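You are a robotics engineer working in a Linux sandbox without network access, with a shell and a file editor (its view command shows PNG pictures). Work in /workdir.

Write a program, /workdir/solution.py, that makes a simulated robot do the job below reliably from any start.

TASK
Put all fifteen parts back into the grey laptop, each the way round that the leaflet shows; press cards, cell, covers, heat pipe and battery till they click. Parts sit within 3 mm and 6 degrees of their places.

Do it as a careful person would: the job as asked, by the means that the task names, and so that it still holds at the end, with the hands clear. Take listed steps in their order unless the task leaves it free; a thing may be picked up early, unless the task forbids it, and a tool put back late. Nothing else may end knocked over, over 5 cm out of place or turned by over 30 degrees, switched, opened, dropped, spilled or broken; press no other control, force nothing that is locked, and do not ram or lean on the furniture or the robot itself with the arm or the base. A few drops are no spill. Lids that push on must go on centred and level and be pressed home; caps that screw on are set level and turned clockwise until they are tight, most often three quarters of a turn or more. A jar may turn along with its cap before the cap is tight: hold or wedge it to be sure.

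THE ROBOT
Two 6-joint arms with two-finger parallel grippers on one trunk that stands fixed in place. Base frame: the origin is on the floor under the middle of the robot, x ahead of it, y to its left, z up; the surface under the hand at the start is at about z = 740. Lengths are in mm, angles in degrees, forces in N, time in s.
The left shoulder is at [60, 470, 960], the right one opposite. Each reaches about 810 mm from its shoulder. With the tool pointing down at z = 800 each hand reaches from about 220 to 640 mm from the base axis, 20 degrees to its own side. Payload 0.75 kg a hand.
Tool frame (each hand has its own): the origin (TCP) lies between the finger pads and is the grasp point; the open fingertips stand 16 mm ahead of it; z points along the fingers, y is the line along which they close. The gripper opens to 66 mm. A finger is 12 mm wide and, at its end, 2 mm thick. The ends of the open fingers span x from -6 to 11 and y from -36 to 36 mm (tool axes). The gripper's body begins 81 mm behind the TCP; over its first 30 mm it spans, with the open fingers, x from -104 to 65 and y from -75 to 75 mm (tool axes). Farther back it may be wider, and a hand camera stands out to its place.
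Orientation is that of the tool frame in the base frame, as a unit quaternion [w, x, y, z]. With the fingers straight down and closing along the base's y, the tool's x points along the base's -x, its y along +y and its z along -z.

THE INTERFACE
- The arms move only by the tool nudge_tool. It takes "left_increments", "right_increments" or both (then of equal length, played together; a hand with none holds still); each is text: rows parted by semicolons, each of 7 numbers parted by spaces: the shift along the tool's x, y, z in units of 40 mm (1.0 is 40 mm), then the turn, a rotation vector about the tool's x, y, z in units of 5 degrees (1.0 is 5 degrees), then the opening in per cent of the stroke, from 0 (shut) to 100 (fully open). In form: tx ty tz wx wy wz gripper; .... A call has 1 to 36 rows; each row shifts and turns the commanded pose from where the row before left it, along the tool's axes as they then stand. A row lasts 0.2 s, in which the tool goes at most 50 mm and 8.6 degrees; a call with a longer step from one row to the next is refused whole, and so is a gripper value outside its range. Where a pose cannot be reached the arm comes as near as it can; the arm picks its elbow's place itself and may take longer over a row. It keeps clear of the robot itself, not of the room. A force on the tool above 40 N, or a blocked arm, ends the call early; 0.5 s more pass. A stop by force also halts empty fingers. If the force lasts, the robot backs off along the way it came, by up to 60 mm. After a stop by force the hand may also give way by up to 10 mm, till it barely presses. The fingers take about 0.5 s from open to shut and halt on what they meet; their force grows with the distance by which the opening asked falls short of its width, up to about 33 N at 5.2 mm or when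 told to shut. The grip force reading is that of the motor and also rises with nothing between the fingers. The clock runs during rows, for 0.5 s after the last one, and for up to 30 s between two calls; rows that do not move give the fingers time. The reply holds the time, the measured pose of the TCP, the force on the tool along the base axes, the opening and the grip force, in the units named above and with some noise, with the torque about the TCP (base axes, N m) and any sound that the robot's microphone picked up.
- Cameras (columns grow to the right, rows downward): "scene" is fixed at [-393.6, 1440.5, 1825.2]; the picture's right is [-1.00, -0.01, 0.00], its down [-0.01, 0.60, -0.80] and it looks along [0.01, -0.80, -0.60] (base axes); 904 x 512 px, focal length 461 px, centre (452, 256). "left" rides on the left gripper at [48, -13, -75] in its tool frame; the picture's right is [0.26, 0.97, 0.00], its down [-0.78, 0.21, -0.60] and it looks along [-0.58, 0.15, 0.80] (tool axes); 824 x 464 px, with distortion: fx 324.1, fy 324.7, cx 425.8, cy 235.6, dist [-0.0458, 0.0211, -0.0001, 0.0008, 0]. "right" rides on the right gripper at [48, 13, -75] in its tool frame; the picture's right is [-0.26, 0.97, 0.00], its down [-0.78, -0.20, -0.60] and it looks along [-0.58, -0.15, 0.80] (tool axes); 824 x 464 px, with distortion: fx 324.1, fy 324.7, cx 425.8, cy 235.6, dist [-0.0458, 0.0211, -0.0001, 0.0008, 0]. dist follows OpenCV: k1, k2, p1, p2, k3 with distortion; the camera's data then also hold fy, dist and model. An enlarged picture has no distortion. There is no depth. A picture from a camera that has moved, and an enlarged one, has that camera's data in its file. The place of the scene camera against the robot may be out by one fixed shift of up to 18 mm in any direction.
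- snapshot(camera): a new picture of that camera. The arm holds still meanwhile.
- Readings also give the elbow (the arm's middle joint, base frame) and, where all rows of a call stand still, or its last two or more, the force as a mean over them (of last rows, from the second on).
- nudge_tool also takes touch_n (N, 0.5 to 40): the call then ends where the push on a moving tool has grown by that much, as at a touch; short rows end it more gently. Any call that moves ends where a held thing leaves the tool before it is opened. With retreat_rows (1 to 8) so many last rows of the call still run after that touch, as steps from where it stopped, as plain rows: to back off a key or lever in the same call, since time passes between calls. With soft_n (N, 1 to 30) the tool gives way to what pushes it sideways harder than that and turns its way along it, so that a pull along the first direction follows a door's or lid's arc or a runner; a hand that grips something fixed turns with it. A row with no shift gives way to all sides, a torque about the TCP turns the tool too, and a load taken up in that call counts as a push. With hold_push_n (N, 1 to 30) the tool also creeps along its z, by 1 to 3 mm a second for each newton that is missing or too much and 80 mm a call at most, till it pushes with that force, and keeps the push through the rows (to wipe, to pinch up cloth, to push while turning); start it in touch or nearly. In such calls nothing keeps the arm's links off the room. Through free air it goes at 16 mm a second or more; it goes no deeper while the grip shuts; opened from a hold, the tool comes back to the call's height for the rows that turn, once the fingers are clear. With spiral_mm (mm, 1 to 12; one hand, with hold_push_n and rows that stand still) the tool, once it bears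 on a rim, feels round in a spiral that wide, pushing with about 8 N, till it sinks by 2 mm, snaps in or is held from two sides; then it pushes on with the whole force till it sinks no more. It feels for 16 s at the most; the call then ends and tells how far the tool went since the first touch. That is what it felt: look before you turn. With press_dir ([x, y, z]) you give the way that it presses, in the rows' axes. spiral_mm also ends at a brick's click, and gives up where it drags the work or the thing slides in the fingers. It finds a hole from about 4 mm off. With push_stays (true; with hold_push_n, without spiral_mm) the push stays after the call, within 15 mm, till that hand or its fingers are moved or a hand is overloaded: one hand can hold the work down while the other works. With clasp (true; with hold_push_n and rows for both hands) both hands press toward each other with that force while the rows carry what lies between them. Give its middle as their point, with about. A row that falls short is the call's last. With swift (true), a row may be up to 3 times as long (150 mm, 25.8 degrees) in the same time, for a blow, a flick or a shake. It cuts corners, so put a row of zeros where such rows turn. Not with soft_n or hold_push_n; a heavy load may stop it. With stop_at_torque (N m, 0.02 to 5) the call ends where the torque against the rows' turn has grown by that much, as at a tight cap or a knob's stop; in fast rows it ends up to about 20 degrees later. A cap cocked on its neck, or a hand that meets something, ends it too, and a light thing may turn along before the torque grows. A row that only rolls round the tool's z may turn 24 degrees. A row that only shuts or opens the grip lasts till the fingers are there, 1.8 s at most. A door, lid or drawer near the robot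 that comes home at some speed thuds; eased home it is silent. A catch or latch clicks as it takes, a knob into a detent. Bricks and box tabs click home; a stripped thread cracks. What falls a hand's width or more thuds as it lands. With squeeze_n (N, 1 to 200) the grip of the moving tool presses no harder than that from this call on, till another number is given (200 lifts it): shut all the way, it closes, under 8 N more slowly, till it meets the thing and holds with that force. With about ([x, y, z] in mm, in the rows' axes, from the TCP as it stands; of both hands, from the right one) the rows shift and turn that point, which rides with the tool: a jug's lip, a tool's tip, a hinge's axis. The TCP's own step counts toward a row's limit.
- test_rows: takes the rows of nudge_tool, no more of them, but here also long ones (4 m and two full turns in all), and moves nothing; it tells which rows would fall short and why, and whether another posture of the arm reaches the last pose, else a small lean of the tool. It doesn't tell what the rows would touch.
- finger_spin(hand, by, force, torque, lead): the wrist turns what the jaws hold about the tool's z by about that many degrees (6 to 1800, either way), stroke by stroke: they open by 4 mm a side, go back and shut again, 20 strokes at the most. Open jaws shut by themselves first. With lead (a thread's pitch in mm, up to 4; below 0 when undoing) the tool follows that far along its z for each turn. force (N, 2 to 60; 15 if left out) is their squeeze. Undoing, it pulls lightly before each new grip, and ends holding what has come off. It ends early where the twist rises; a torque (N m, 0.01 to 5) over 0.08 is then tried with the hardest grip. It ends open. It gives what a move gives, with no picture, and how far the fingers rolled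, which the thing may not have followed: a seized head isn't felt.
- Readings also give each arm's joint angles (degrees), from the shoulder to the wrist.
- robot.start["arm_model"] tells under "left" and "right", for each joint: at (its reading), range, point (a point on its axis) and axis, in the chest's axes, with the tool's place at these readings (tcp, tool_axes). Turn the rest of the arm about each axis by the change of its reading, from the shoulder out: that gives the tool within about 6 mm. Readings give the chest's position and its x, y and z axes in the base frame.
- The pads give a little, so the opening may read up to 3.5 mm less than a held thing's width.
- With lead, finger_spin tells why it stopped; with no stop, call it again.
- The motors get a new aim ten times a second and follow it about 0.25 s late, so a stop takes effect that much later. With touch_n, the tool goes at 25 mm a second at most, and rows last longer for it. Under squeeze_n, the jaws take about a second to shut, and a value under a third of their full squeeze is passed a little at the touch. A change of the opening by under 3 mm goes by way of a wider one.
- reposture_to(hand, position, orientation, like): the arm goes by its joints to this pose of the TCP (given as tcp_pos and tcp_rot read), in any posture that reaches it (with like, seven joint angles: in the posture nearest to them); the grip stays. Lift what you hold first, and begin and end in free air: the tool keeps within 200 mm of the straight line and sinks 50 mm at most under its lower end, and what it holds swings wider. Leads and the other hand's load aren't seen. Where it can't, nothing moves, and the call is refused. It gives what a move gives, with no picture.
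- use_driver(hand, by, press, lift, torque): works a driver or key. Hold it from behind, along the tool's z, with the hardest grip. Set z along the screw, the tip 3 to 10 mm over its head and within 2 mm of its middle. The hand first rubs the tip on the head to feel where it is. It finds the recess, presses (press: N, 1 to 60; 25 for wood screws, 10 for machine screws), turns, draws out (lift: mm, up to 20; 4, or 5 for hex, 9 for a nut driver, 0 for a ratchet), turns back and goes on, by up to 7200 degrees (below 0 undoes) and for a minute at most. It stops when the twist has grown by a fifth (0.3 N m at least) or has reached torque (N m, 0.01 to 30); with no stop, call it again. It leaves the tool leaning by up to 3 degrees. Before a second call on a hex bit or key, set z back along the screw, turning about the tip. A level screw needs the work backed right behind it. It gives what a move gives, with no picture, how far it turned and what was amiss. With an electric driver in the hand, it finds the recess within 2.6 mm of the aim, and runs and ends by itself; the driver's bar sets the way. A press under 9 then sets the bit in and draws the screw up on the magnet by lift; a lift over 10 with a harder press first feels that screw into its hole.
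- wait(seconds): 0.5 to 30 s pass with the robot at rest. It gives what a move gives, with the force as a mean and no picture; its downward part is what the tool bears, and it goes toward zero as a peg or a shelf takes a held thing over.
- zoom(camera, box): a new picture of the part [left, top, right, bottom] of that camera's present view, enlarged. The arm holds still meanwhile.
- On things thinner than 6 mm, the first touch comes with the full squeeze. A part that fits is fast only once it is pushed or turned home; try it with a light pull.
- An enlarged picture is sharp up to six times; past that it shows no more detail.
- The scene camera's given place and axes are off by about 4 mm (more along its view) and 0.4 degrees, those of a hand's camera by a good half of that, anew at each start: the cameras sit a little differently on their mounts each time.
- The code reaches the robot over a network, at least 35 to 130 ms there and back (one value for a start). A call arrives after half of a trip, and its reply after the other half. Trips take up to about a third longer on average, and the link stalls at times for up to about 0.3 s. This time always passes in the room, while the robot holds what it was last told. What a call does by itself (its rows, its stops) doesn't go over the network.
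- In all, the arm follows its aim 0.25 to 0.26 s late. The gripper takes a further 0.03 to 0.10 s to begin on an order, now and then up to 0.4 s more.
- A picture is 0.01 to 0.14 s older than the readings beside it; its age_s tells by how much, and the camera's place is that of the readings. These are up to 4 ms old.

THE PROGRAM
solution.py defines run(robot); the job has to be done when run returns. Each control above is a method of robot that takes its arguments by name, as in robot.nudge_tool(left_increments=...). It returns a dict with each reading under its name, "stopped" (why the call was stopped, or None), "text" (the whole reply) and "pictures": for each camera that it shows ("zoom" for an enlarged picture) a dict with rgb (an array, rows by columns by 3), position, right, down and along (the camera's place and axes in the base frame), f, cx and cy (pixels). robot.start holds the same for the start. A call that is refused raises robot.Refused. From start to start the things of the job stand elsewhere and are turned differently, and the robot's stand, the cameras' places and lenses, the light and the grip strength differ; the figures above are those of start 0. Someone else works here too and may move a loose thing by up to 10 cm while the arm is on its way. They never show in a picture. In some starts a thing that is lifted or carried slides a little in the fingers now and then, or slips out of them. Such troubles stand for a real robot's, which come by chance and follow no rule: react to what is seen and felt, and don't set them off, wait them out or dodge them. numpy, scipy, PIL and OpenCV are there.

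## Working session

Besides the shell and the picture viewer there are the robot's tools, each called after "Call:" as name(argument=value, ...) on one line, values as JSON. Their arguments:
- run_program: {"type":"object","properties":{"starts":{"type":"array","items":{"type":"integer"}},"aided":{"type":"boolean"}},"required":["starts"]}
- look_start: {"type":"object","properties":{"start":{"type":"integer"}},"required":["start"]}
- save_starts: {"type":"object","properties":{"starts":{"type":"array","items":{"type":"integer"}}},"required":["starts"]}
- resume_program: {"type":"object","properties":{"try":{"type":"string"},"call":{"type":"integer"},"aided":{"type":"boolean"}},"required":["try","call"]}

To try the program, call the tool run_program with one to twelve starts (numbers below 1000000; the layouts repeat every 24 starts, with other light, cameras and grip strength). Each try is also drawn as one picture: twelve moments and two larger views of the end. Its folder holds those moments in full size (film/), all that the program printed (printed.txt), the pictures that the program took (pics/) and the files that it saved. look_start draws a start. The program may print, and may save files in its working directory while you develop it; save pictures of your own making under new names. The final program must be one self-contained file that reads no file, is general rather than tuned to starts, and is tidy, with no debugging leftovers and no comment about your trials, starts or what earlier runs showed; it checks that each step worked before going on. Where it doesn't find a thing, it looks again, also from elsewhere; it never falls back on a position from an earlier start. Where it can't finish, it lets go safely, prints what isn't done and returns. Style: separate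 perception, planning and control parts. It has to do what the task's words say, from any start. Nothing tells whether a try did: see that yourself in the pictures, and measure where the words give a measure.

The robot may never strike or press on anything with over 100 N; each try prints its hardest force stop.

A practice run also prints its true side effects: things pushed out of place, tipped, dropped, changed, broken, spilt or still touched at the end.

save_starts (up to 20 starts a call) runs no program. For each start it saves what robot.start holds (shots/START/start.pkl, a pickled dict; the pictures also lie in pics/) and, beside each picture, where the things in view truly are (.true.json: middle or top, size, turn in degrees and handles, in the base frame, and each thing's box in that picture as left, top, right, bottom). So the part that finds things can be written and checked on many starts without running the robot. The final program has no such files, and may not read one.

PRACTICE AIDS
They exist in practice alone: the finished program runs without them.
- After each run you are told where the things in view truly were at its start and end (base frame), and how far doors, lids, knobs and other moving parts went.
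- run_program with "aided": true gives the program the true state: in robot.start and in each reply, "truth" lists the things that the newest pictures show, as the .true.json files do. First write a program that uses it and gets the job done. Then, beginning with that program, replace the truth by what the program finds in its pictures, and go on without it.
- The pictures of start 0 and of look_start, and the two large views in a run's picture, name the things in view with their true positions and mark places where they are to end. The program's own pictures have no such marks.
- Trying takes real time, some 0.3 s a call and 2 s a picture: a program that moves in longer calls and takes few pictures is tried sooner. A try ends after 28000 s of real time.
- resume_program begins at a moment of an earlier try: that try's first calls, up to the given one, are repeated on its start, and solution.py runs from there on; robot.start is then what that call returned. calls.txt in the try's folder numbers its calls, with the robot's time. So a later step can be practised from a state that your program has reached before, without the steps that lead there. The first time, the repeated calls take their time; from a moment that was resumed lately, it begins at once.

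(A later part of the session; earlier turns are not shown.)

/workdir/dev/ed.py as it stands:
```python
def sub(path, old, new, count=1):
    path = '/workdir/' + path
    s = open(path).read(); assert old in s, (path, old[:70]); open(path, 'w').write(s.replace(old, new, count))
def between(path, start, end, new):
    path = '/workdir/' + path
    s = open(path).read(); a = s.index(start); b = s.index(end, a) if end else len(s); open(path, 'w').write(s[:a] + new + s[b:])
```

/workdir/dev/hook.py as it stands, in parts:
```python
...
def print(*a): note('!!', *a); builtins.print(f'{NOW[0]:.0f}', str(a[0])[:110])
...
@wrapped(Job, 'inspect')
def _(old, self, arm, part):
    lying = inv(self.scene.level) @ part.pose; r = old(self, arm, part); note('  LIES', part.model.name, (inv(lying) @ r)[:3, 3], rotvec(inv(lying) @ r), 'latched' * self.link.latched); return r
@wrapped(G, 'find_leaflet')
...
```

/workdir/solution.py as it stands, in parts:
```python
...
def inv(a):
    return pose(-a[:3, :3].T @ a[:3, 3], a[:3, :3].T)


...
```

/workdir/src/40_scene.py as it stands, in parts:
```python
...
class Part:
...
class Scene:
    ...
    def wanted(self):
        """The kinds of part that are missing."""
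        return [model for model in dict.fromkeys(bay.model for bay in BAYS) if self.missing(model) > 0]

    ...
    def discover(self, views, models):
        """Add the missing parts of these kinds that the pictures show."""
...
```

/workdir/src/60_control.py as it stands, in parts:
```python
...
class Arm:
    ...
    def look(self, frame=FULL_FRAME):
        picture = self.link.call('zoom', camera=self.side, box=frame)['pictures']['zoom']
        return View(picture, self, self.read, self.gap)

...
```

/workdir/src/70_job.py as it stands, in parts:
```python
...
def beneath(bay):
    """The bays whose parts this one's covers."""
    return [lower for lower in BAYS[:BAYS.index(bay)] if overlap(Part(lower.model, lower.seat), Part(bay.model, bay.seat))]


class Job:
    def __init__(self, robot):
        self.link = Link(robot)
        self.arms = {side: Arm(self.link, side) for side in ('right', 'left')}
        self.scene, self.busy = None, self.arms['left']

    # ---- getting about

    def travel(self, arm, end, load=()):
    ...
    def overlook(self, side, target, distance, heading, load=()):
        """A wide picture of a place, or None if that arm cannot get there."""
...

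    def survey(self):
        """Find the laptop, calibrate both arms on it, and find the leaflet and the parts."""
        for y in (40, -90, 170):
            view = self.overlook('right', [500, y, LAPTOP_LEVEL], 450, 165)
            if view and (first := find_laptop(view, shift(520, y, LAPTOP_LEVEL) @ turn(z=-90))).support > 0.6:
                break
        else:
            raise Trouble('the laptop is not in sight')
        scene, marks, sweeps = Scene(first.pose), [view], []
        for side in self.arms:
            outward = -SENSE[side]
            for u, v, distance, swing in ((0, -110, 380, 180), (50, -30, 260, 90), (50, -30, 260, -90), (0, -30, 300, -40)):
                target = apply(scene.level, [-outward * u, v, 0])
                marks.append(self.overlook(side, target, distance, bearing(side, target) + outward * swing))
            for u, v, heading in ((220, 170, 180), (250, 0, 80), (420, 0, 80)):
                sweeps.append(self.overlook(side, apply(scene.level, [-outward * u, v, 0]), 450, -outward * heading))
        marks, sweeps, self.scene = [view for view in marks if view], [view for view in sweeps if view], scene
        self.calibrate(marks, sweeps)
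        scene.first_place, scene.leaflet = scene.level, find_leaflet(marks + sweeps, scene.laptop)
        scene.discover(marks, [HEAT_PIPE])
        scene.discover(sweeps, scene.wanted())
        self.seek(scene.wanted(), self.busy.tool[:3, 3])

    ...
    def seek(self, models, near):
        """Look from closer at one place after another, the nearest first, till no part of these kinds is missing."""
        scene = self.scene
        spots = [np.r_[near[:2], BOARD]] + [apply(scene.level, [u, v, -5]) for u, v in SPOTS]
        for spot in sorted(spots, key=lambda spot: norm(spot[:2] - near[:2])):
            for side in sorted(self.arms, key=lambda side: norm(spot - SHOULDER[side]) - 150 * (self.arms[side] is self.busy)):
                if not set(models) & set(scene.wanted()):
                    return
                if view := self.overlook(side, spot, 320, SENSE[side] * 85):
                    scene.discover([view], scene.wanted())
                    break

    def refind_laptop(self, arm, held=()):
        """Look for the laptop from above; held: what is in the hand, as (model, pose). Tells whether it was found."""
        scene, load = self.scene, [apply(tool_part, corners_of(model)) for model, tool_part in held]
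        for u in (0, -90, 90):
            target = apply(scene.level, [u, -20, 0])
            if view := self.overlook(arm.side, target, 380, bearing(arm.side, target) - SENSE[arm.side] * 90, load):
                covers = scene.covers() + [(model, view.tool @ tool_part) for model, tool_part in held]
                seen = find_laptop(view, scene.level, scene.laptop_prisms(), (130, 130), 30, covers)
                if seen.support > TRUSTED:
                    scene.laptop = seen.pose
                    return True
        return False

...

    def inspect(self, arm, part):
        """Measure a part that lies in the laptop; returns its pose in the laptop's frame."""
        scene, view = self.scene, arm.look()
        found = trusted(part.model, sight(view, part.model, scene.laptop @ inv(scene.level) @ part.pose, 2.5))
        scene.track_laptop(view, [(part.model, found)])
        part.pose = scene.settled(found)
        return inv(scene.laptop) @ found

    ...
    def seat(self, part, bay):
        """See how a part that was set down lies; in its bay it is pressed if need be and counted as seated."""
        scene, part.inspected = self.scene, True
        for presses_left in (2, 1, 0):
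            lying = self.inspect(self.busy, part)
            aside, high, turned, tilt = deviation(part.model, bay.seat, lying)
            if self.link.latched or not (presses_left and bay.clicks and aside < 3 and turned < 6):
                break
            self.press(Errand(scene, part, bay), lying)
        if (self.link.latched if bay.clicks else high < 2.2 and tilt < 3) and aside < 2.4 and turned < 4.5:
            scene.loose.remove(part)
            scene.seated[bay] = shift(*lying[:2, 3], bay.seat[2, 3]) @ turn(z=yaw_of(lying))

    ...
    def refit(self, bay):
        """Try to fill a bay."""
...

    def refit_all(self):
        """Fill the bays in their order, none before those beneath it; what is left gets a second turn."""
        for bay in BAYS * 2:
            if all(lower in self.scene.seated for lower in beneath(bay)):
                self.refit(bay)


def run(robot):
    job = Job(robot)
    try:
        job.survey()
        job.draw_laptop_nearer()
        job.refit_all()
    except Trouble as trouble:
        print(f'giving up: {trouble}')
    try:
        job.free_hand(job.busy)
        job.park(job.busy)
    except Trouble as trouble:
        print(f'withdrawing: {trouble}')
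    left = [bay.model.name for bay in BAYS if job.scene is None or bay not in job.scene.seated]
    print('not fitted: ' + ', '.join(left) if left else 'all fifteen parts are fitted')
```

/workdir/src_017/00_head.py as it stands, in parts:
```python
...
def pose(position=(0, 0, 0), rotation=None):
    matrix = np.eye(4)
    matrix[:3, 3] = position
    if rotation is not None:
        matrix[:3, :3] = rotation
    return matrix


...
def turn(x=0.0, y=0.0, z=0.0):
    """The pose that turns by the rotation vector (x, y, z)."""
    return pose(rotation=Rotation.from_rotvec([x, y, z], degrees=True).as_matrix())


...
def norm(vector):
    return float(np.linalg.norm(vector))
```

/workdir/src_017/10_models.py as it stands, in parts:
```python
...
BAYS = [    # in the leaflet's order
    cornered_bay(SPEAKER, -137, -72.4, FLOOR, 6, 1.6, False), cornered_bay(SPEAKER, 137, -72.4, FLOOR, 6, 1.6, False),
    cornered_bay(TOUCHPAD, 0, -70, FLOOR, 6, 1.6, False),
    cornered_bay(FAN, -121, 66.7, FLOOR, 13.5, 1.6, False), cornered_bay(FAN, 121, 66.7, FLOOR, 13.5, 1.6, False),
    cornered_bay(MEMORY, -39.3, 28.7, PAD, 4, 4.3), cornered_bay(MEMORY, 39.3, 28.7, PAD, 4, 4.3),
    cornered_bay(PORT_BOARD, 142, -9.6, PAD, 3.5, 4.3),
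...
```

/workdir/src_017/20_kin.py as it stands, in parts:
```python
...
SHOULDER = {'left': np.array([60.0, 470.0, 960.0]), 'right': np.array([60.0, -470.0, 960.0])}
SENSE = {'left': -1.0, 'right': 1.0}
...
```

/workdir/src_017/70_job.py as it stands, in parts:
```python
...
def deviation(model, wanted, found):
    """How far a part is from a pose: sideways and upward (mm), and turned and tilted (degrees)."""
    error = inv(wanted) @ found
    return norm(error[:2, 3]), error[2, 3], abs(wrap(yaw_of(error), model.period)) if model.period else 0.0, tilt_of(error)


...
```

```bash
cd /workdir && cat src/30_vision.py src/35_calib.py; cat dev/mk.sh; cat dev/lint.py | head -30
```

```text
# ---------------------------------------------------------------- perception: pictures and edges

FAINT = 7.0         # the step in brightness from which an edge counts
BLEACHED = 238.0    # the brightness from which a picture shows little more than white
# Where a fit starts from, as shares of its reach.
SCATTERED = np.vstack([np.zeros(6), 2 * qmc.Halton(6, seed=0).random(47) - 1]) * [1, 1, 0.5, 0.4, 0.4, 0.6]


def camera_pose(picture):
    axes = np.array([picture['right'], picture['down'], picture['along']]).T
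    return pose(picture['position'], Rotation.from_matrix(axes).as_matrix())


def lens_matrix(picture):
    f = picture['f']
    return np.array([[f, 0, picture['cx'] - 0.5], [0, picture.get('fy', f), picture['cy'] - 0.5], [0, 0, 1]])


def project(lens, camera_thing, points):
    rays = apply(camera_thing, points) @ lens.T
    return rays[..., :2] / np.maximum(rays[..., 2:], 2.0)


def sample(image, pixels, mode=cv2.INTER_LINEAR, beyond=0):
    return cv2.remap(image, np.ascontiguousarray(pixels, np.float32), None, mode, borderValue=beyond)


def paint(image, pixels, value):
    cv2.fillConvexPoly(image, cv2.convexHull((np.clip(pixels, -8000, 8000) * 16).astype(np.int32)), value, shift=4)


class View:
    """An undistorted picture from a hand's camera, with the state of the arm that took it."""

    def __init__(self, picture, arm, joints, gap):
        self.image, self.lens = np.asarray(picture['rgb'], np.float32), lens_matrix(picture)
        self.arm, self.joints, self.gap = arm, joints, gap
        self.locate()

    def locate(self):
        """Work out the camera's pose and what the fingers hide from the arm's present calibration."""
        self.tool = forward(self.arm.side, self.joints + self.arm.offsets)
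        self.camera = self.tool @ self.arm.mount
        hidden = np.zeros(self.image.shape[:2], np.uint8)
        for piece in finger_pieces(self.gap):
            paint(hidden, project(self.lens, inv(self.arm.mount), piece), 1)
        self.hidden = cv2.dilate(hidden, np.ones((7, 7)))

    def pixels(self, world_thing, points):
        return project(self.lens, inv(self.camera) @ world_thing, points)

    def labels(self, prisms, world_thing, covers=()):
        """Per pixel, the number of the prism seen there: -1 for none, -2 where something is in the way."""
        labels = np.full(self.hidden.shape, -1, np.int16)
        for k in np.argsort([prism.high for prism in prisms], kind='stable'):
            paint(labels, self.pixels(world_thing, prisms[k].corners()), int(k))
        for model, world_cover in covers:
            for prism in model.prisms:
                paint(labels, self.pixels(world_cover, prism.corners()), -2)
        labels[self.hidden > 0] = -2
        return labels


@dataclass
class Edges:
    """Points on the edges that a thing should show in a picture."""
    points: np.ndarray
    pixels: np.ndarray
    normals: np.ndarray
    contrasts: np.ndarray   # expected colour step from outside to inside; zero where it is unknown
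    insides: np.ndarray     # the colour that the picture shows inside
    lines: np.ndarray       # whether it is a thin line rather than a step
    lengths: np.ndarray


def expected_edges(view, prisms, world_thing, covers=()):
    labels = view.labels(prisms, world_thing, covers)
    eye = (inv(world_thing) @ view.camera)[:3, 3]
    spacing = 3 * abs(eye[2]) / view.lens[0, 0]
    colours = np.array([prism.colour for prism in prisms], float)
    rows = []
    for k, prism in enumerate(prisms):
        if prism.border is None:
            continue
        sides = np.roll(prism.outline, -1, 0) - prism.outline
        lengths = np.linalg.norm(sides, axis=1)
        counts = np.maximum(1, lengths // spacing).astype(int)
        side = np.repeat(np.arange(len(sides)), counts)
        share = (np.arange(len(side)) - (np.cumsum(counts) - counts)[side] + 0.5) / counts[side]
        start, along = prism.outline[side], sides[side] / lengths[side, None]
        flank = ((eye[:2] - start) * along[:, ::-1] * [1, -1]).sum(1) > 0
        height = np.where(flank & (colours[k].mean() < 135), prism.low, prism.high)
        rows.append(np.c_[start + share[:, None] * sides[side], height, along, np.zeros(len(side)),
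                          np.full(len(side), k), (lengths / counts)[side], flank & (height > prism.low + 0.5)])
    rows = np.vstack(rows)
    points, owner, rim = rows[:, :3], rows[:, 6].astype(int), rows[:, 8] > 0
    pixels = view.pixels(world_thing, points)
    along = view.pixels(world_thing, points + 0.1 * rows[:, 3:6]) - pixels
    normals = along[:, ::-1] * [-1, 1] / np.linalg.norm(along, axis=1, keepdims=True).clip(1e-9)
    across = pixels[:, None] + np.array([-1.5, 2, 5])[:, None] * normals[:, None]
    inner, outer, far = sample(labels, across, cv2.INTER_NEAREST, -2).T
    lines = np.array([prism.border == 'line' for prism in prisms])[owner]
    beside = np.where((rim & (outer == owner))[:, None], 0.6 * colours[owner], colours[outer.clip(0)])
    contrasts = np.where(lines[:, None], 100, np.where((outer >= 0)[:, None], colours[owner] - beside, 0))
    bleached = (sample(view.image, across[:, :2]).mean(2).min(1) > BLEACHED) & (np.abs(contrasts).max(1) < 60)
    shown = (inner == owner) & (outer != -2) & (far != -2) & ((outer == -1) | (np.abs(contrasts).max(1) > 12) & ~bleached)
    for k in np.unique(owner[shown & (outer == -1)]):
        seen = view.image[::3, ::3][labels[::3, ::3] == k]
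        if len(seen) and likeness(seen := np.median(seen, axis=0), colours[k]) > 0.005:
            colours[k] = seen
    return Edges(*(values[shown] for values in (points, pixels, normals, contrasts, colours[owner], lines, rows[:, 7])))


def likeness(colours, others):
    """From 1 for equal colours down to 0; a change of hue counts for more than light and shade."""
    ratios = np.log((colours + 25) / (others + 25))
    shade = ratios.mean(-1, keepdims=True)
    return 1 / (1 + (shade[..., 0] / 0.5) ** 2 + ((ratios - shade) ** 2).sum(-1) / 0.14 ** 2) ** 2


def measure_edges(image, edges, reach):
    """The likeliest places of each edge within reach: how many pixels farther out, and how likely (0 to 1)."""
    steps = np.arange(-math.ceil(reach) - 3, math.ceil(reach) + 3.1, 0.5)
    line = edges.pixels[:, None] + steps[None, :, None] * edges.normals[:, None]
    aside = (edges.normals[:, ::-1] * [1, -1])[:, None]
    profile = sum(sample(image, line + s * aside) for s in (-1.5, -0.5, 0.5, 1.5)) / 4
    deep, inner, centre, outer, beyond = (profile[:, 5 + k:len(steps) - 5 + k] for k in (-5, -2, 0, 2, 5))
    slopes = np.where(edges.lines[:, None, None], centre - np.maximum(deep, beyond), inner - outer)
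    sizes = np.linalg.norm(edges.contrasts, axis=1, keepdims=True)
    strength = np.where(sizes > 0, np.einsum('nsc,nc->ns', slopes, edges.contrasts / sizes.clip(1e-6)),
                        np.linalg.norm(slopes, axis=2))
    before, middle, after = strength[:, :-2], strength[:, 1:-1], strength[:, 2:]
    peaks = (middle * ((middle >= before) & (middle > after))).clip(0)
    peaks *= np.where(sizes > 0, 1, likeness(deep[:, 1:-1], edges.insides[:, None]))
    row, best = np.arange(len(peaks))[:, None], np.argsort(-peaks)[:, :4]
    a, b, c, peaks = before[row, best], middle[row, best], after[row, best], peaks[row, best]
    offsets = steps[best + 6] + 0.25 * np.clip((a - c) / np.minimum(a - 2 * b + c, -1e-6), -1, 1)
    return offsets, np.clip(peaks / FAINT - 0.5, 0, 1) * np.sqrt(peaks / peaks[:, :1].clip(1e-6))


def align(image, lens, camera_thing, edges, reach, camera_guess, spread, starts=1):
    """The pose that best puts the edges on those in the image, held to the guess by its spread (mm, degrees).

    Also returns the share of the edges that the image bears out.
    """
    rays = apply(camera_thing, edges.points)
    slant = (edges.normals * (lens[:2, 2] - edges.pixels)).sum(1)
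    pull = np.c_[edges.normals * lens[0, 0], slant] / rays[:, 2:] @ camera_thing[:3, :3]
    jacobian = np.c_[pull, np.radians(np.cross(edges.points, pull))]
    scale = lens[0, 0] / rays[:, 2]
    offsets, weights = measure_edges(image, edges, max(3.0, reach * np.median(scale)))
    back = inv(camera_thing) @ camera_guess
    home = np.r_[back[:3, 3], rotvec(back)]
    steps = SCATTERED[:starts] * np.minimum(2.5 * spread, 0.85 * reach / np.sqrt(((jacobian / scale[:, None]) ** 2).max(0)))
    for width in np.r_[np.geomspace(max(reach / 4, 0.4), 0.4, 5), 0.4]:
        tolerance = np.maximum(width * scale, 1.0)
        misses = offsets - (steps @ jacobian.T)[..., None]
        shares = weights / (1 + np.square(np.square(misses / tolerance[:, None])))
        choice = shares.argmax(2)[..., None]
        share, target = (np.take_along_axis(values, choice, 2)[..., 0] for values in (shares, offsets[None]))
        weighted = jacobian.T * (share * edges.lengths / 8 / (tolerance / 2.5) ** 2)[:, None]
        steps = np.linalg.solve(weighted @ jacobian + np.diag(spread ** -2),
                                weighted @ target[..., None] + (home / spread ** 2)[:, None])[..., 0]
    supports = share @ edges.lengths / edges.lengths.sum()
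    best = np.argmax(supports - 0.004 * (((steps - home) / spread) ** 2).sum(1))
    return camera_thing @ shift(*steps[best, :3]) @ turn(*steps[best, 3:]), supports[best]


@dataclass
class Sighting:
    pose: np.ndarray
    support: float = 0.0    # the share of the expected edges that the picture shows
    length: float = 0.0     # the length of the expected edges


def fit(view, prisms, guess, spread, reach, covers=()):
    """Refine a thing's pose by its edges, which lie within reach (mm) of where the guess puts them."""
    camera_thing = camera_guess = inv(view.camera) @ guess
    for within, starts in ((reach, len(SCATTERED)), (max(reach / 2, 1.5), 12), (1.5, 1)):
        edges = expected_edges(view, prisms, view.camera @ camera_thing, covers)
        if len(edges.points) < 12:
            return Sighting(guess)
        camera_thing, support = align(view.image, view.lens, camera_thing, edges, within, camera_guess,
                                      np.array(spread, float), starts)
    return Sighting(view.camera @ camera_thing, support, edges.lengths.sum())


def colour_error(view, prisms, world_thing):
    """How far the colours seen on a thing are from its model's (0 is a match); only deep shade counts against it."""
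    labels = view.labels(prisms, world_thing)
    gains, squares, weights = np.geomspace(0.4, 1.6, 37), [], []
    for colour in {prism.colour for prism in prisms if np.ptp(prism.outline, axis=0).max() > 3}:
        seen = view.image[np.isin(labels, [k for k, prism in enumerate(prisms) if prism.colour == colour])]
        if len(seen) > 5:
            expected = np.minimum(np.outer(gains, np.add(colour, 25)), 250 + 25)
            squares.append((np.log((np.median(seen, axis=0) + 25) / expected) ** 2).mean(1))
            weights.append(len(seen) ** 0.5)
    if not weights:
        return 1.0
    return float(np.min(np.average(squares, axis=0, weights=weights) ** 0.5 + 0.2 * np.log(0.7 / gains).clip(0)))


# ---------------------------------------------------------------- perception: search

def edge_directions(image, blur, floor):
    """Per pixel, the edge's direction at twice its angle, as a complex number no longer than 1."""
    logs = np.log(image + 25)
    slopes = cv2.Sobel(logs, cv2.CV_32F, 1, 0, scale=1 / 8) + 1j * cv2.Sobel(logs, cv2.CV_32F, 0, 1, scale=1 / 8)
    doubled = (slopes ** 2).sum(2)
    sums = cv2.GaussianBlur(np.dstack([doubled.real, doubled.imag, (np.abs(slopes) ** 2).sum(2)]), (0, 0), blur)
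    return (sums[..., 0] + 1j * sums[..., 1]) / (sums[..., 2] + floor ** 2)


@functools.cache
def outline_of(model):
    """Points on a model's edges as seen from above, with their doubled directions, both as complex numbers."""
    cell = max(0.4, model.radius / 150)
    half = int(model.radius * 1.1 / cell) + 5
    image = np.full((2 * half + 1, 2 * half + 1, 3), 0 if model.prisms[0].colour[0] > 100 else 255, np.float32)
    for prism in sorted(model.prisms, key=lambda prism: prism.high):
        if np.ptp(prism.outline, axis=0).max() > 3:
            paint(image, prism.outline / cell + half, prism.colour)
    directions = edge_directions(image, 0.7, 0.03)
    rows, columns = np.nonzero(np.abs(directions) > 0.7)
    return ((columns - half) + 1j * (rows - half)) * cell, directions[rows, columns] / len(rows)


def candidates(view, model, plane, extent, swing, count):
    """Likely poses of a model that lies on a plane, within extent of its origin and swing of its turn."""
    cell = float(np.clip(max(model.radius / 30, max(extent) / 250), 0.9, 3.0))
    halves = [int((size + model.radius) / cell) + 3 for size in extent]
    fine = 2 if cell < 2 else 3
    xs, ys = [(np.arange(2 * half * fine) - (fine - 1) / 2) * cell / fine - half * cell for half in halves]
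    top = max(prism.high for prism in model.prisms) - 1
    pixels = view.pixels(plane, np.dstack([*np.meshgrid(xs, ys), np.full((len(ys), len(xs)), top)]))
    shown = cv2.erode(sample(1 - view.hidden, pixels, cv2.INTER_NEAREST), np.ones((2 * fine + 1, 2 * fine + 1)))
    field = (edge_directions(sample(view.image, pixels), 0.8 * fine, 0.035 / fine) * shown)[::fine, ::fine]
    shape = [scipy.fft.next_fast_len(n) for n in field.shape]
    spectrum = scipy.fft.fft2(field.astype(np.complex64), shape)
    points, directions = outline_of(model)
    step, margin = np.degrees(2.2 * cell / model.radius), int(model.radius / cell)
    swing = min(swing, model.period / 2)
    peaks = []
    for angle in np.linspace(-swing, swing, 1 + 2 * math.ceil(swing / step)):
        spin = np.exp(1j * np.radians(angle))
        template, turned = np.zeros(shape, np.complex64), points * spin / cell
        np.add.at(template, (np.round(turned.imag).astype(int), np.round(turned.real).astype(int)), directions * spin ** 2)
        scores = scipy.fft.ifft2(spectrum * scipy.fft.fft2(template).conj()).real
        scores = scores[margin:field.shape[0] - margin, margin:field.shape[1] - margin]
        for _ in range(3):
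            row, column = np.unravel_index(scores.argmax(), scores.shape)
            peaks.append((scores[row, column], xs[(column + margin) * fine], ys[(row + margin) * fine], angle))
            scores[max(row - 8, 0):row + 9, max(column - 8, 0):column + 9] = -1
    chosen = []
    for score, x, y, angle in sorted(peaks, reverse=True):
        if len(chosen) < count and score > 0.1 and not any(
                math.hypot(x - a, y - b) < 6 * cell and abs(wrap(angle - c, model.period or 1)) < 20 for a, b, c in chosen):
            chosen.append((x, y, angle))
    return [plane @ shift(x, y) @ turn(z=angle) for x, y, angle in chosen]

# ---------------------------------------------------------------- perception: calibration

def finger_edges(lens, mount, gap, size):
    """The outline of both fingers near their tips, which stands dark against whatever lies behind."""
    points, normals = [], []
    for blade in finger_pieces(gap, [FINGER_BLADE]):
        pixels = project(lens, inv(mount), blade)
        hull = cv2.convexHull(pixels.astype(np.float32), returnPoints=False)[:, 0]
        for a, b in zip(hull, np.roll(hull, -1)):
            along = pixels[b] - pixels[a]
            line = np.linspace(blade[a], blade[b], int(norm(blade[b] - blade[a]) * 2) + 2)[1:-1]
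            points += [point for point in line if point[2] > -15]
            normals += [np.array([along[1], -along[0]]) / norm(along)] * (len(points) - len(normals))
    points, normals = np.array(points), np.array(normals)
    pixels = project(lens, inv(mount), points)
    inside = ((pixels > 8) & (pixels < np.array(size) - 8)).all(1)
    count = inside.sum()
    return Edges(points[inside], pixels[inside], normals[inside], -np.ones((count, 3)), np.zeros((count, 3)),
                 np.zeros(count, bool), np.ones(count))


def calibrate_mount(arm, views):
    """Find where the camera truly sits, from the fingers in pictures that share one framing."""
    image, lens, gap = np.mean([view.image for view in views], axis=0), views[0].lens, views[0].gap
    size, logs = image.shape[1::-1], np.log(image.mean(2) + 10)
    edges = finger_edges(lens, arm.mount, gap, size)

    def contrast(mount):
        pixels = project(lens, inv(mount), edges.points)
        sides = sample(logs, pixels[:, None] + np.array([-8, -3, 3, 8])[:, None] * edges.normals[:, None], beyond=np.nan)
        return np.nansum(np.minimum(sides[:, 2:] - sides[:, :2], 0.5))

    mount = arm.mount
    for across, along in ((np.linspace(-11, 11, 23), np.linspace(-16, 16, 17)),
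                          (np.linspace(-1, 1, 9), np.linspace(-3, 3, 13))):
        mount = max((mount @ shift(*by) for by in itertools.product(across, across, along)), key=contrast)
    guess = mount
    for reach in (3, 1.5, 1):
        camera_tool, support = align(image, lens, inv(mount), finger_edges(lens, mount, gap, size), reach, inv(guess),
                                     np.array([5, 5, 5, 0.1, 0.1, 0.1]), len(SCATTERED))
        mount = inv(camera_tool)
    if support < 0.7:
        raise Trouble(f'the {arm.side} camera does not show the fingers')
    arm.mount = mount


def calibrate_joints(arms, sightings, world_laptop):
    """Fit the arms' joint offsets and the laptop's pose to (view, camera_laptop) pairs.

    Returns the pose and, for each pair, by how many mm it disagrees.
    """
    marks = np.array([[x, y, 0] for x in (-120, 120) for y in (-80, 80)])
    spread = np.r_[np.tile([1.0, 1.0, 1.0, 3.0, 3.0, 3.0], len(arms)), 50, 50, 3, 10]

    def unpack(values):
        return dict(zip(arms, values[:-4].reshape(-1, 6))), world_laptop @ shift(*values[-4:-1]) @ turn(z=values[-1])

    def misses(values):
        offsets, laptop = unpack(values)
        return np.array([apply(forward(view.arm.side, view.joints + offsets[view.arm]) @ view.arm.mount @ seen, marks)
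                         - apply(laptop, marks) for view, seen in sightings])

    best = least_squares(lambda values: np.r_[misses(values).ravel() / 1.2, values / spread],
                         np.zeros(len(spread)), loss='soft_l1').x
    offsets, laptop = unpack(best)
    for arm in arms:
        arm.offsets = offsets[arm]
    return laptop, np.linalg.norm(misses(best), axis=2).mean(1)
#!/bin/bash
cd /workdir; cat src/*.py > solution.py; if [ -n "$1" ]; then cat dev/hook.py "$@" >> solution.py; fi; python -c "import ast;ast.parse(open('solution.py').read())" && wc -l solution.py
"undefined and unused global names, unknown attributes"
import ast, builtins, symtable, sys, re
src = open('/workdir/solution.py').read(); top = symtable.symtable(src, 'x', 'exec'); defined = {s.get_name() for s in top.get_symbols() if s.is_assigned() or s.is_imported() or s.is_namespace()}
used = set()
def walk(t):
    for s in t.get_symbols():
        if s.is_referenced() and (s.is_global() or t is top):
            used.add(s.get_name())
            if s.get_name() not in defined and not hasattr(builtins, s.get_name()): print('undefined', s.get_name(), t.get_name())
        if t.get_type() == 'function' and s.is_local() and not s.is_referenced() and s.get_name()[0] not in '_.' and not any(c.lookup(s.get_name()).is_free() for c in t.get_children() if s.get_name() in c.get_identifiers()): print('unused local', s.get_name(), t.get_name())
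    for c in t.get_children(): walk(c)
walk(top); print('unused', defined - used)
tree = ast.parse(src)
for c in [n for n in ast.walk(tree) if isinstance(n, ast.ClassDef)]:
    for f in c.body:
        if isinstance(f, ast.FunctionDef) and not f.name.startswith('__') and not re.search(r'\.' + f.name + r'\b', src): print('unused method', c.name, f.name)
known = {n.name for n in ast.walk(tree) if isinstance(n, ast.FunctionDef)} | {n.attr for n in ast.walk(tree) if isinstance(n, ast.Attribute) and isinstance(n.ctx, ast.Store)} | {n.id for n in ast.walk(tree) if isinstance(n, ast.Name) and isinstance(n.ctx, ast.Store)}
print('unknown attrs', {n.attr for n in ast.walk(tree) if isinstance(n, ast.Attribute) and isinstance(n.value, ast.Name) and n.value.id in ('self', 'arm', 'scene', 'job', 'errand', 'bay', 'pick', 'put', 'part', 'model', 'view') and n.attr not in known})
print('long lines', [k + 1 for k, l in enumerate(src.split('\n')) if len(l) > 125])
```

```bash
cd /workdir && cp -r src src_018 && python - <<'E'
exec(open('/workdir/dev/ed.py').read())
J='/workdir/src/70_job.py'
sub(J,'''    def survey(self):''','''    def look_at(self, spot, distance):
        """A wide picture of a place by the handier arm, or None if neither can get there."""
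        sides = sorted(self.arms, key=lambda side: norm(spot - SHOULDER[side]) - 150 * (side == self.busy.side))
        return next(filter(None, (self.overlook(side, spot, distance, SENSE[side] * 85) for side in sides)), None)

    def survey(self):''')
between(J,'''            for side in sorted(self.arms, key=lambda side: norm(spot - SHOULDER[side]) - 150 * (self.arms[side] is self.busy)):''','''    def refind_laptop''','''            if set(models) & set(scene.wanted()) and (view := self.look_at(spot, 320)):
                scene.discover([view], scene.wanted())

''')
sub(J,'''    def inspect(self, arm, part):
        """Measure a part that lies in the laptop; returns its pose in the laptop's frame."""
        scene, view = self.scene, arm.look()
''','''    def inspect(self, view, part):
        """Measure a part that lies in the laptop; returns its pose in the laptop's frame."""
        scene = self.scene
''')
sub(J,'''            lying = self.inspect(self.busy, part)
            aside, high, turned, tilt = deviation(part.model, bay.seat, lying)
''','''            lying = self.inspect(self.busy.look(), part)
            aside, _, turned, _ = deviation(part.model, bay.seat, lying)
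''')
sub(J,'''        if (self.link.latched if bay.clicks else high < 2.2 and tilt < 3) and aside < 2.4 and turned < 4.5:
''','''        if in_place(bay, lying) and (self.link.latched or not bay.clicks):
''')
sub(J,'''class Job:''','''def in_place(bay, lying):
    """Whether a part lies in its bay; where there is a catch, its click tells that the part is down."""
    aside, high, turned, tilt = deviation(bay.model, bay.seat, lying)
    return aside < 2.4 and turned < 4.5 and (bay.clicks or high < 2.2 and tilt < 3)


class Job:''')
between(J,'''    def refit_all(self):''','''def run(robot):''','''    def filled(self, bay):
        """Whether a bay is filled. A part that no catch holds is looked at once more, unless another covers it."""
        scene = self.scene
        if bay in scene.seated and not bay.clicks and not any(bay in beneath(upper) for upper in scene.seated):
            part = Part(bay.model, scene.level @ scene.seated[bay])
            view = self.look_at(part.pose[:3, 3], 200)
            with contextlib.suppress(Trouble):
                if not view or in_place(bay, self.inspect(view, part)):
                    return True
            print(f'the {bay.model.name} seems to have shifted')
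            del scene.seated[bay]
            scene.loose.append(part)
        return bay in scene.seated

    def refit_all(self):
        """Fill the bays in their order, none before those beneath it; what is left gets a second turn."""
        for bay in BAYS * 2:
            if not self.filled(bay):
                for lower in beneath(bay):
                    if not lower.clicks and lower in self.scene.seated and not self.filled(lower):
                        self.refit(lower)
                if all(lower in self.scene.seated for lower in beneath(bay)):
                    self.refit(bay)


''')
E
sed -n '/def seek/,/def refind/p' src/70_job.py; cat dev/ed.py
```

```text
    def seek(self, models, near):
        """Look from closer at one place after another, the nearest first, till no part of these kinds is missing."""
        scene = self.scene
        spots = [np.r_[near[:2], BOARD]] + [apply(scene.level, [u, v, -5]) for u, v in SPOTS]
        for spot in sorted(spots, key=lambda spot: norm(spot[:2] - near[:2])):
            for side in sorted(self.arms, key=lambda side: norm(spot - SHOULDER[side]) - 150 * (self.arms[side] is self.busy)):
                if not set(models) & set(scene.wanted()):
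                    return
                if view := self.overlook(side, spot, 320, SENSE[side] * 85):
                    scene.discover([view], scene.wanted())
                    break

    def refind_laptop(self, arm, held=()):
def sub(path, old, new, count=1):
    path = '/workdir/' + path
    s = open(path).read(); assert old in s, (path, old[:70]); open(path, 'w').write(s.replace(old, new, count))
def between(path, start, end, new):
    path = '/workdir/' + path
    s = open(path).read(); a = s.index(start); b = s.index(end, a) if end else len(s); open(path, 'w').write(s[:a] + new + s[b:])Traceback (most recent call last):
  File "<stdin>", line 3, in <module>
  File "<string>", line 3, in sub
FileNotFoundError: [Errno 2] No such file or directory: '/workdir//workdir/src/70_job.py'
```

```bash
cd /workdir && python - <<'E'
exec(open('/workdir/dev/ed.py').read())
J='src/70_job.py'
sub(J,'''    def survey(self):''','''    def look_at(self, spot, distance):
        """A wide picture of a place by the handier arm, or None if neither can get there."""
        sides = sorted(self.arms, key=lambda side: norm(spot - SHOULDER[side]) - 150 * (side == self.busy.side))
        return next(filter(None, (self.overlook(side, spot, distance, SENSE[side] * 85) for side in sides)), None)

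    def survey(self):''')
between(J,'''            for side in sorted(self.arms, key=lambda side: norm(spot - SHOULDER[side]) - 150 * (self.arms[side] is self.busy)):''','''    def refind_laptop''','''            if set(models) & set(scene.wanted()) and (view := self.look_at(spot, 320)):
                scene.discover([view], scene.wanted())

''')
sub(J,'''    def inspect(self, arm, part):
        """Measure a part that lies in the laptop; returns its pose in the laptop's frame."""
        scene, view = self.scene, arm.look()
''','''    def inspect(self, view, part):
        """Measure a part that lies in the laptop; returns its pose in the laptop's frame."""
        scene = self.scene
''')
sub(J,'''            lying = self.inspect(self.busy, part)
            aside, high, turned, tilt = deviation(part.model, bay.seat, lying)
''','''            lying = self.inspect(self.busy.look(), part)
            aside, _, turned, _ = deviation(part.model, bay.seat, lying)
''')
sub(J,'''        if (self.link.latched if bay.clicks else high < 2.2 and tilt < 3) and aside < 2.4 and turned < 4.5:
''','''        if in_place(bay, lying) and (self.link.latched or not bay.clicks):
''')
sub(J,'''class Job:''','''def in_place(bay, lying):
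    """Whether a part lies in its bay; where there is a catch, only its click tells that the part is down."""
    aside, high, turned, tilt = deviation(bay.model, bay.seat, lying)
    return aside < 2.4 and turned < 4.5 and (bay.clicks or (high < 2.2 and tilt < 3))


class Job:''')
between(J,'''    def refit_all(self):''','''def run(robot):''','''    def recheck(self, bay):
        """Look once more at a seated part that is neither latched nor covered, and put it right if it has shifted."""
        scene = self.scene
        if bay not in scene.seated or bay.clicks or any(bay in beneath(upper) for upper in scene.seated):
            return
        part = Part(bay.model, scene.level @ scene.seated[bay])
        view = self.look_at(part.pose[:3, 3], 200)
        with contextlib.suppress(Trouble):
            if view is None or in_place(bay, self.inspect(view, part)):
                return
        print(f'the {bay.model.name} seems to have shifted')
        del scene.seated[bay]
        scene.loose.append(part)
        self.refit(bay)

    def refit_all(self):
        """Fill the bays in their order, none before those beneath it; what is left gets a second turn."""
        for bay in BAYS * 2:
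            for other in beneath(bay) + [bay]:
                self.recheck(other)
            if all(lower in self.scene.seated for lower in beneath(bay)):
                self.refit(bay)


''')
sub('dev/hook.py','''def _(old, self, arm, part):
    lying = inv(self.scene.level) @ part.pose; r = old(self, arm, part)''','''def _(old, self, view, part):
    lying = inv(self.scene.level) @ part.pose; r = old(self, view, part)''')
E
dev/mk.sh && python dev/lint.py | grep -v "unused local"; awk 'length>120{c++} END{print c}' solution.py; cat dev/res.py; sed -n '120,140p' dev/hook.py
```

```text
1904 solution.py
unused {'BLUE', 'run'}
unknown attrs set()
long lines [189, 1146, 1185]
27
"usage: res.py run state_index script  -> solution.py with the embedded state STATE"
import pickle, sys, base64, zlib, subprocess
L = pickle.load(open(f'/workdir/runs/{sys.argv[1]}/log.pkl', 'rb')); st = L['states'][int(sys.argv[2])]
open('/tmp/_state.py', 'w').write(f"STATE = pickle.loads(zlib.decompress(base64.b64decode('{base64.b64encode(zlib.compress(pickle.dumps(st))).decode()}')))\n")
subprocess.run(['/workdir/dev/mk.sh', '/tmp/_state.py', sys.argv[3]]); print('call', st['calls'])
        a = job.arms[k] = Arm.__new__(Arm); a.link = job.link; a.__dict__.update(d)
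    job.busy = job.arms.get(st['busy']); s = job.scene = Scene(st['laptop']); s.leaflet = st['leaflet'] if 'leaflet' in st else pose(st['surroundings'][2][[4, 5]].mean(0) + [6, 0, 0], s.level[:3, :3]); s.first_place = st.get('first_place', s.level)
    s.loose = [Part(models[n], T) for n, T in st['loose']]; s.seated = {BAYS[k]: T for k, T in st['seated'].items()}
    return job
_run = run
def run(robot):
    t = time.process_time()
    try: _run(robot)
    except Exception: traceback.print_exc(file=sys.stdout)
    note('cpu', round(time.process_time() - t), 'views', len(LOG)); dump()
```

```bash
cd /workdir && for f in src/*.py; do awk -v f=$f 'length>120{print f":"NR": "$0}' $f; done
```

```text
src/10_models.py:111:     *strip([(-x, y) for x, y in PIPE_LINE[::-1]] + PIPE_LINE, 9.7, 4.6, 8.2, COPPER)], [Hold(36, 6, -0.8), Hold(10, 26, 4, cost=1)])
src/20_kin.py:34:     bend = np.arccos(np.clip((x * x + y * y + z * z - UPPER_ARM ** 2 - FOREARM ** 2) / (2 * UPPER_ARM * FOREARM), -1, 1))
src/30_vision.py:107:     shown = (inner == owner) & (outer != -2) & (far != -2) & ((outer == -1) | (np.abs(contrasts).max(1) > 12) & ~bleached)
src/30_vision.py:155:     steps = SCATTERED[:starts] * np.minimum(2.5 * spread, 0.85 * reach / np.sqrt(((jacobian / scale[:, None]) ** 2).max(0)))
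src/30_vision.py:248:         np.add.at(template, (np.round(turned.imag).astype(int), np.round(turned.real).astype(int)), directions * spin ** 2)
src/30_vision.py:258:                 math.hypot(x - a, y - b) < 6 * cell and abs(wrap(angle - c, model.period or 1)) < 20 for a, b, c in chosen):
src/35_calib.py:31:         sides = sample(logs, pixels[:, None] + np.array([-8, -3, 3, 8])[:, None] * edges.normals[:, None], beyond=np.nan)
src/40_scene.py:83:         spread = np.r_[slide - (slide - 0.7) * closing, 1.2 + swing * closing] if model.period else (slide, 0.5, 1, 1, 1, 1)
src/40_scene.py:189:         if (abs(u) < LEAFLET_HALF and v > 15) or (np.abs(apply(inv(self.laptop), part.pose[:3, 3])[:2]) > WORKPLACE).any():
src/50_plan.py:119:         """What it costs to bring the hand to poses, and to shut it there to a width; infinite where it hits something."""
src/55_grasp.py:48:     return norm(error[:2, 3]), error[2, 3], abs(wrap(yaw_of(error), model.period)) if model.period else 0.0, tilt_of(error)
src/55_grasp.py:68:                   touching(flip, pitch), hold.cost + ((pitch - 16) / 22) ** 2 + 3 * abs(offset) / model.radius + 2 * higher)
src/55_grasp.py:112:         self.finals = [Put(angle / 2, seat, tipped(self.model, seat, angle), True) for angle in TIPPINGS for seat in seats]
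src/55_grasp.py:140:         picks = [Pick(grasp.cost + self.choose(self.finals, side, grasp.part_tool(), grasp.hold.width).cost, side, grasp)
src/55_grasp.py:148:         puts = [self.resting(shift(x, y) @ spin) for x in range(-140, 141, 10) for y in range(-85, 86, 15) for spin in spins]
src/55_grasp.py:149:         puts = [Put(put.cost, put.lying @ spin, put.lying @ spin) for spin in (np.eye(4), turn(z=180)) for put in puts if put]
src/55_grasp.py:164:         return cheapest([best, self.choose([put for put in self.stopovers if put.cost < limit], side, part_tool, width)])
src/55_grasp.py:188:                 pick.cost += self.best_put(pick.side, pick.grasp.part_tool(), pick.grasp.hold.width, best.cost - pick.cost).cost
src/55_grasp.py:194:         return pick.cost > bearable and not self.cradled and self.finishes and pick.cost > self.finishes[0].cost + bearable
src/55_grasp.py:261:     """How to draw a part by a fingertip into its bay, or toward the middle of the arms' reach where the way is clear."""
src/55_grasp.py:278:     """How to draw the laptop nearer by its rim, within a few centimetres of its first place; None if there is no need."""
src/60_control.py:71:         rows = [' '.join(f'{value:.5f}' for value in (*step[:3, 3] / 40, *rotvec(step) / 5, self.opening / STROKE * 100))
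src/70_job.py:22:     return [lower for lower in BAYS[:BAYS.index(bay)] if overlap(Part(lower.model, lower.seat), Part(bay.model, bay.seat))]
src/70_job.py:44:         arm.follow(route(arm.side, arm.joints, end, Relief(self.scene), np.vstack([fingers, *load]), 30.0 if load else 42.0))
src/70_job.py:101:             for u, v, distance, swing in ((0, -110, 380, 180), (50, -30, 260, 90), (50, -30, 260, -90), (0, -30, 300, -40)):
src/70_job.py:205:         """Set the held part down; it is centred a little above the guides, or above where the fingertips would touch."""
src/70_job.py:247:             self.travel_to(arm, shift(z=28) @ self.scene.laptop @ put.standing @ inv(held), [apply(held, corners_of(model))])
```

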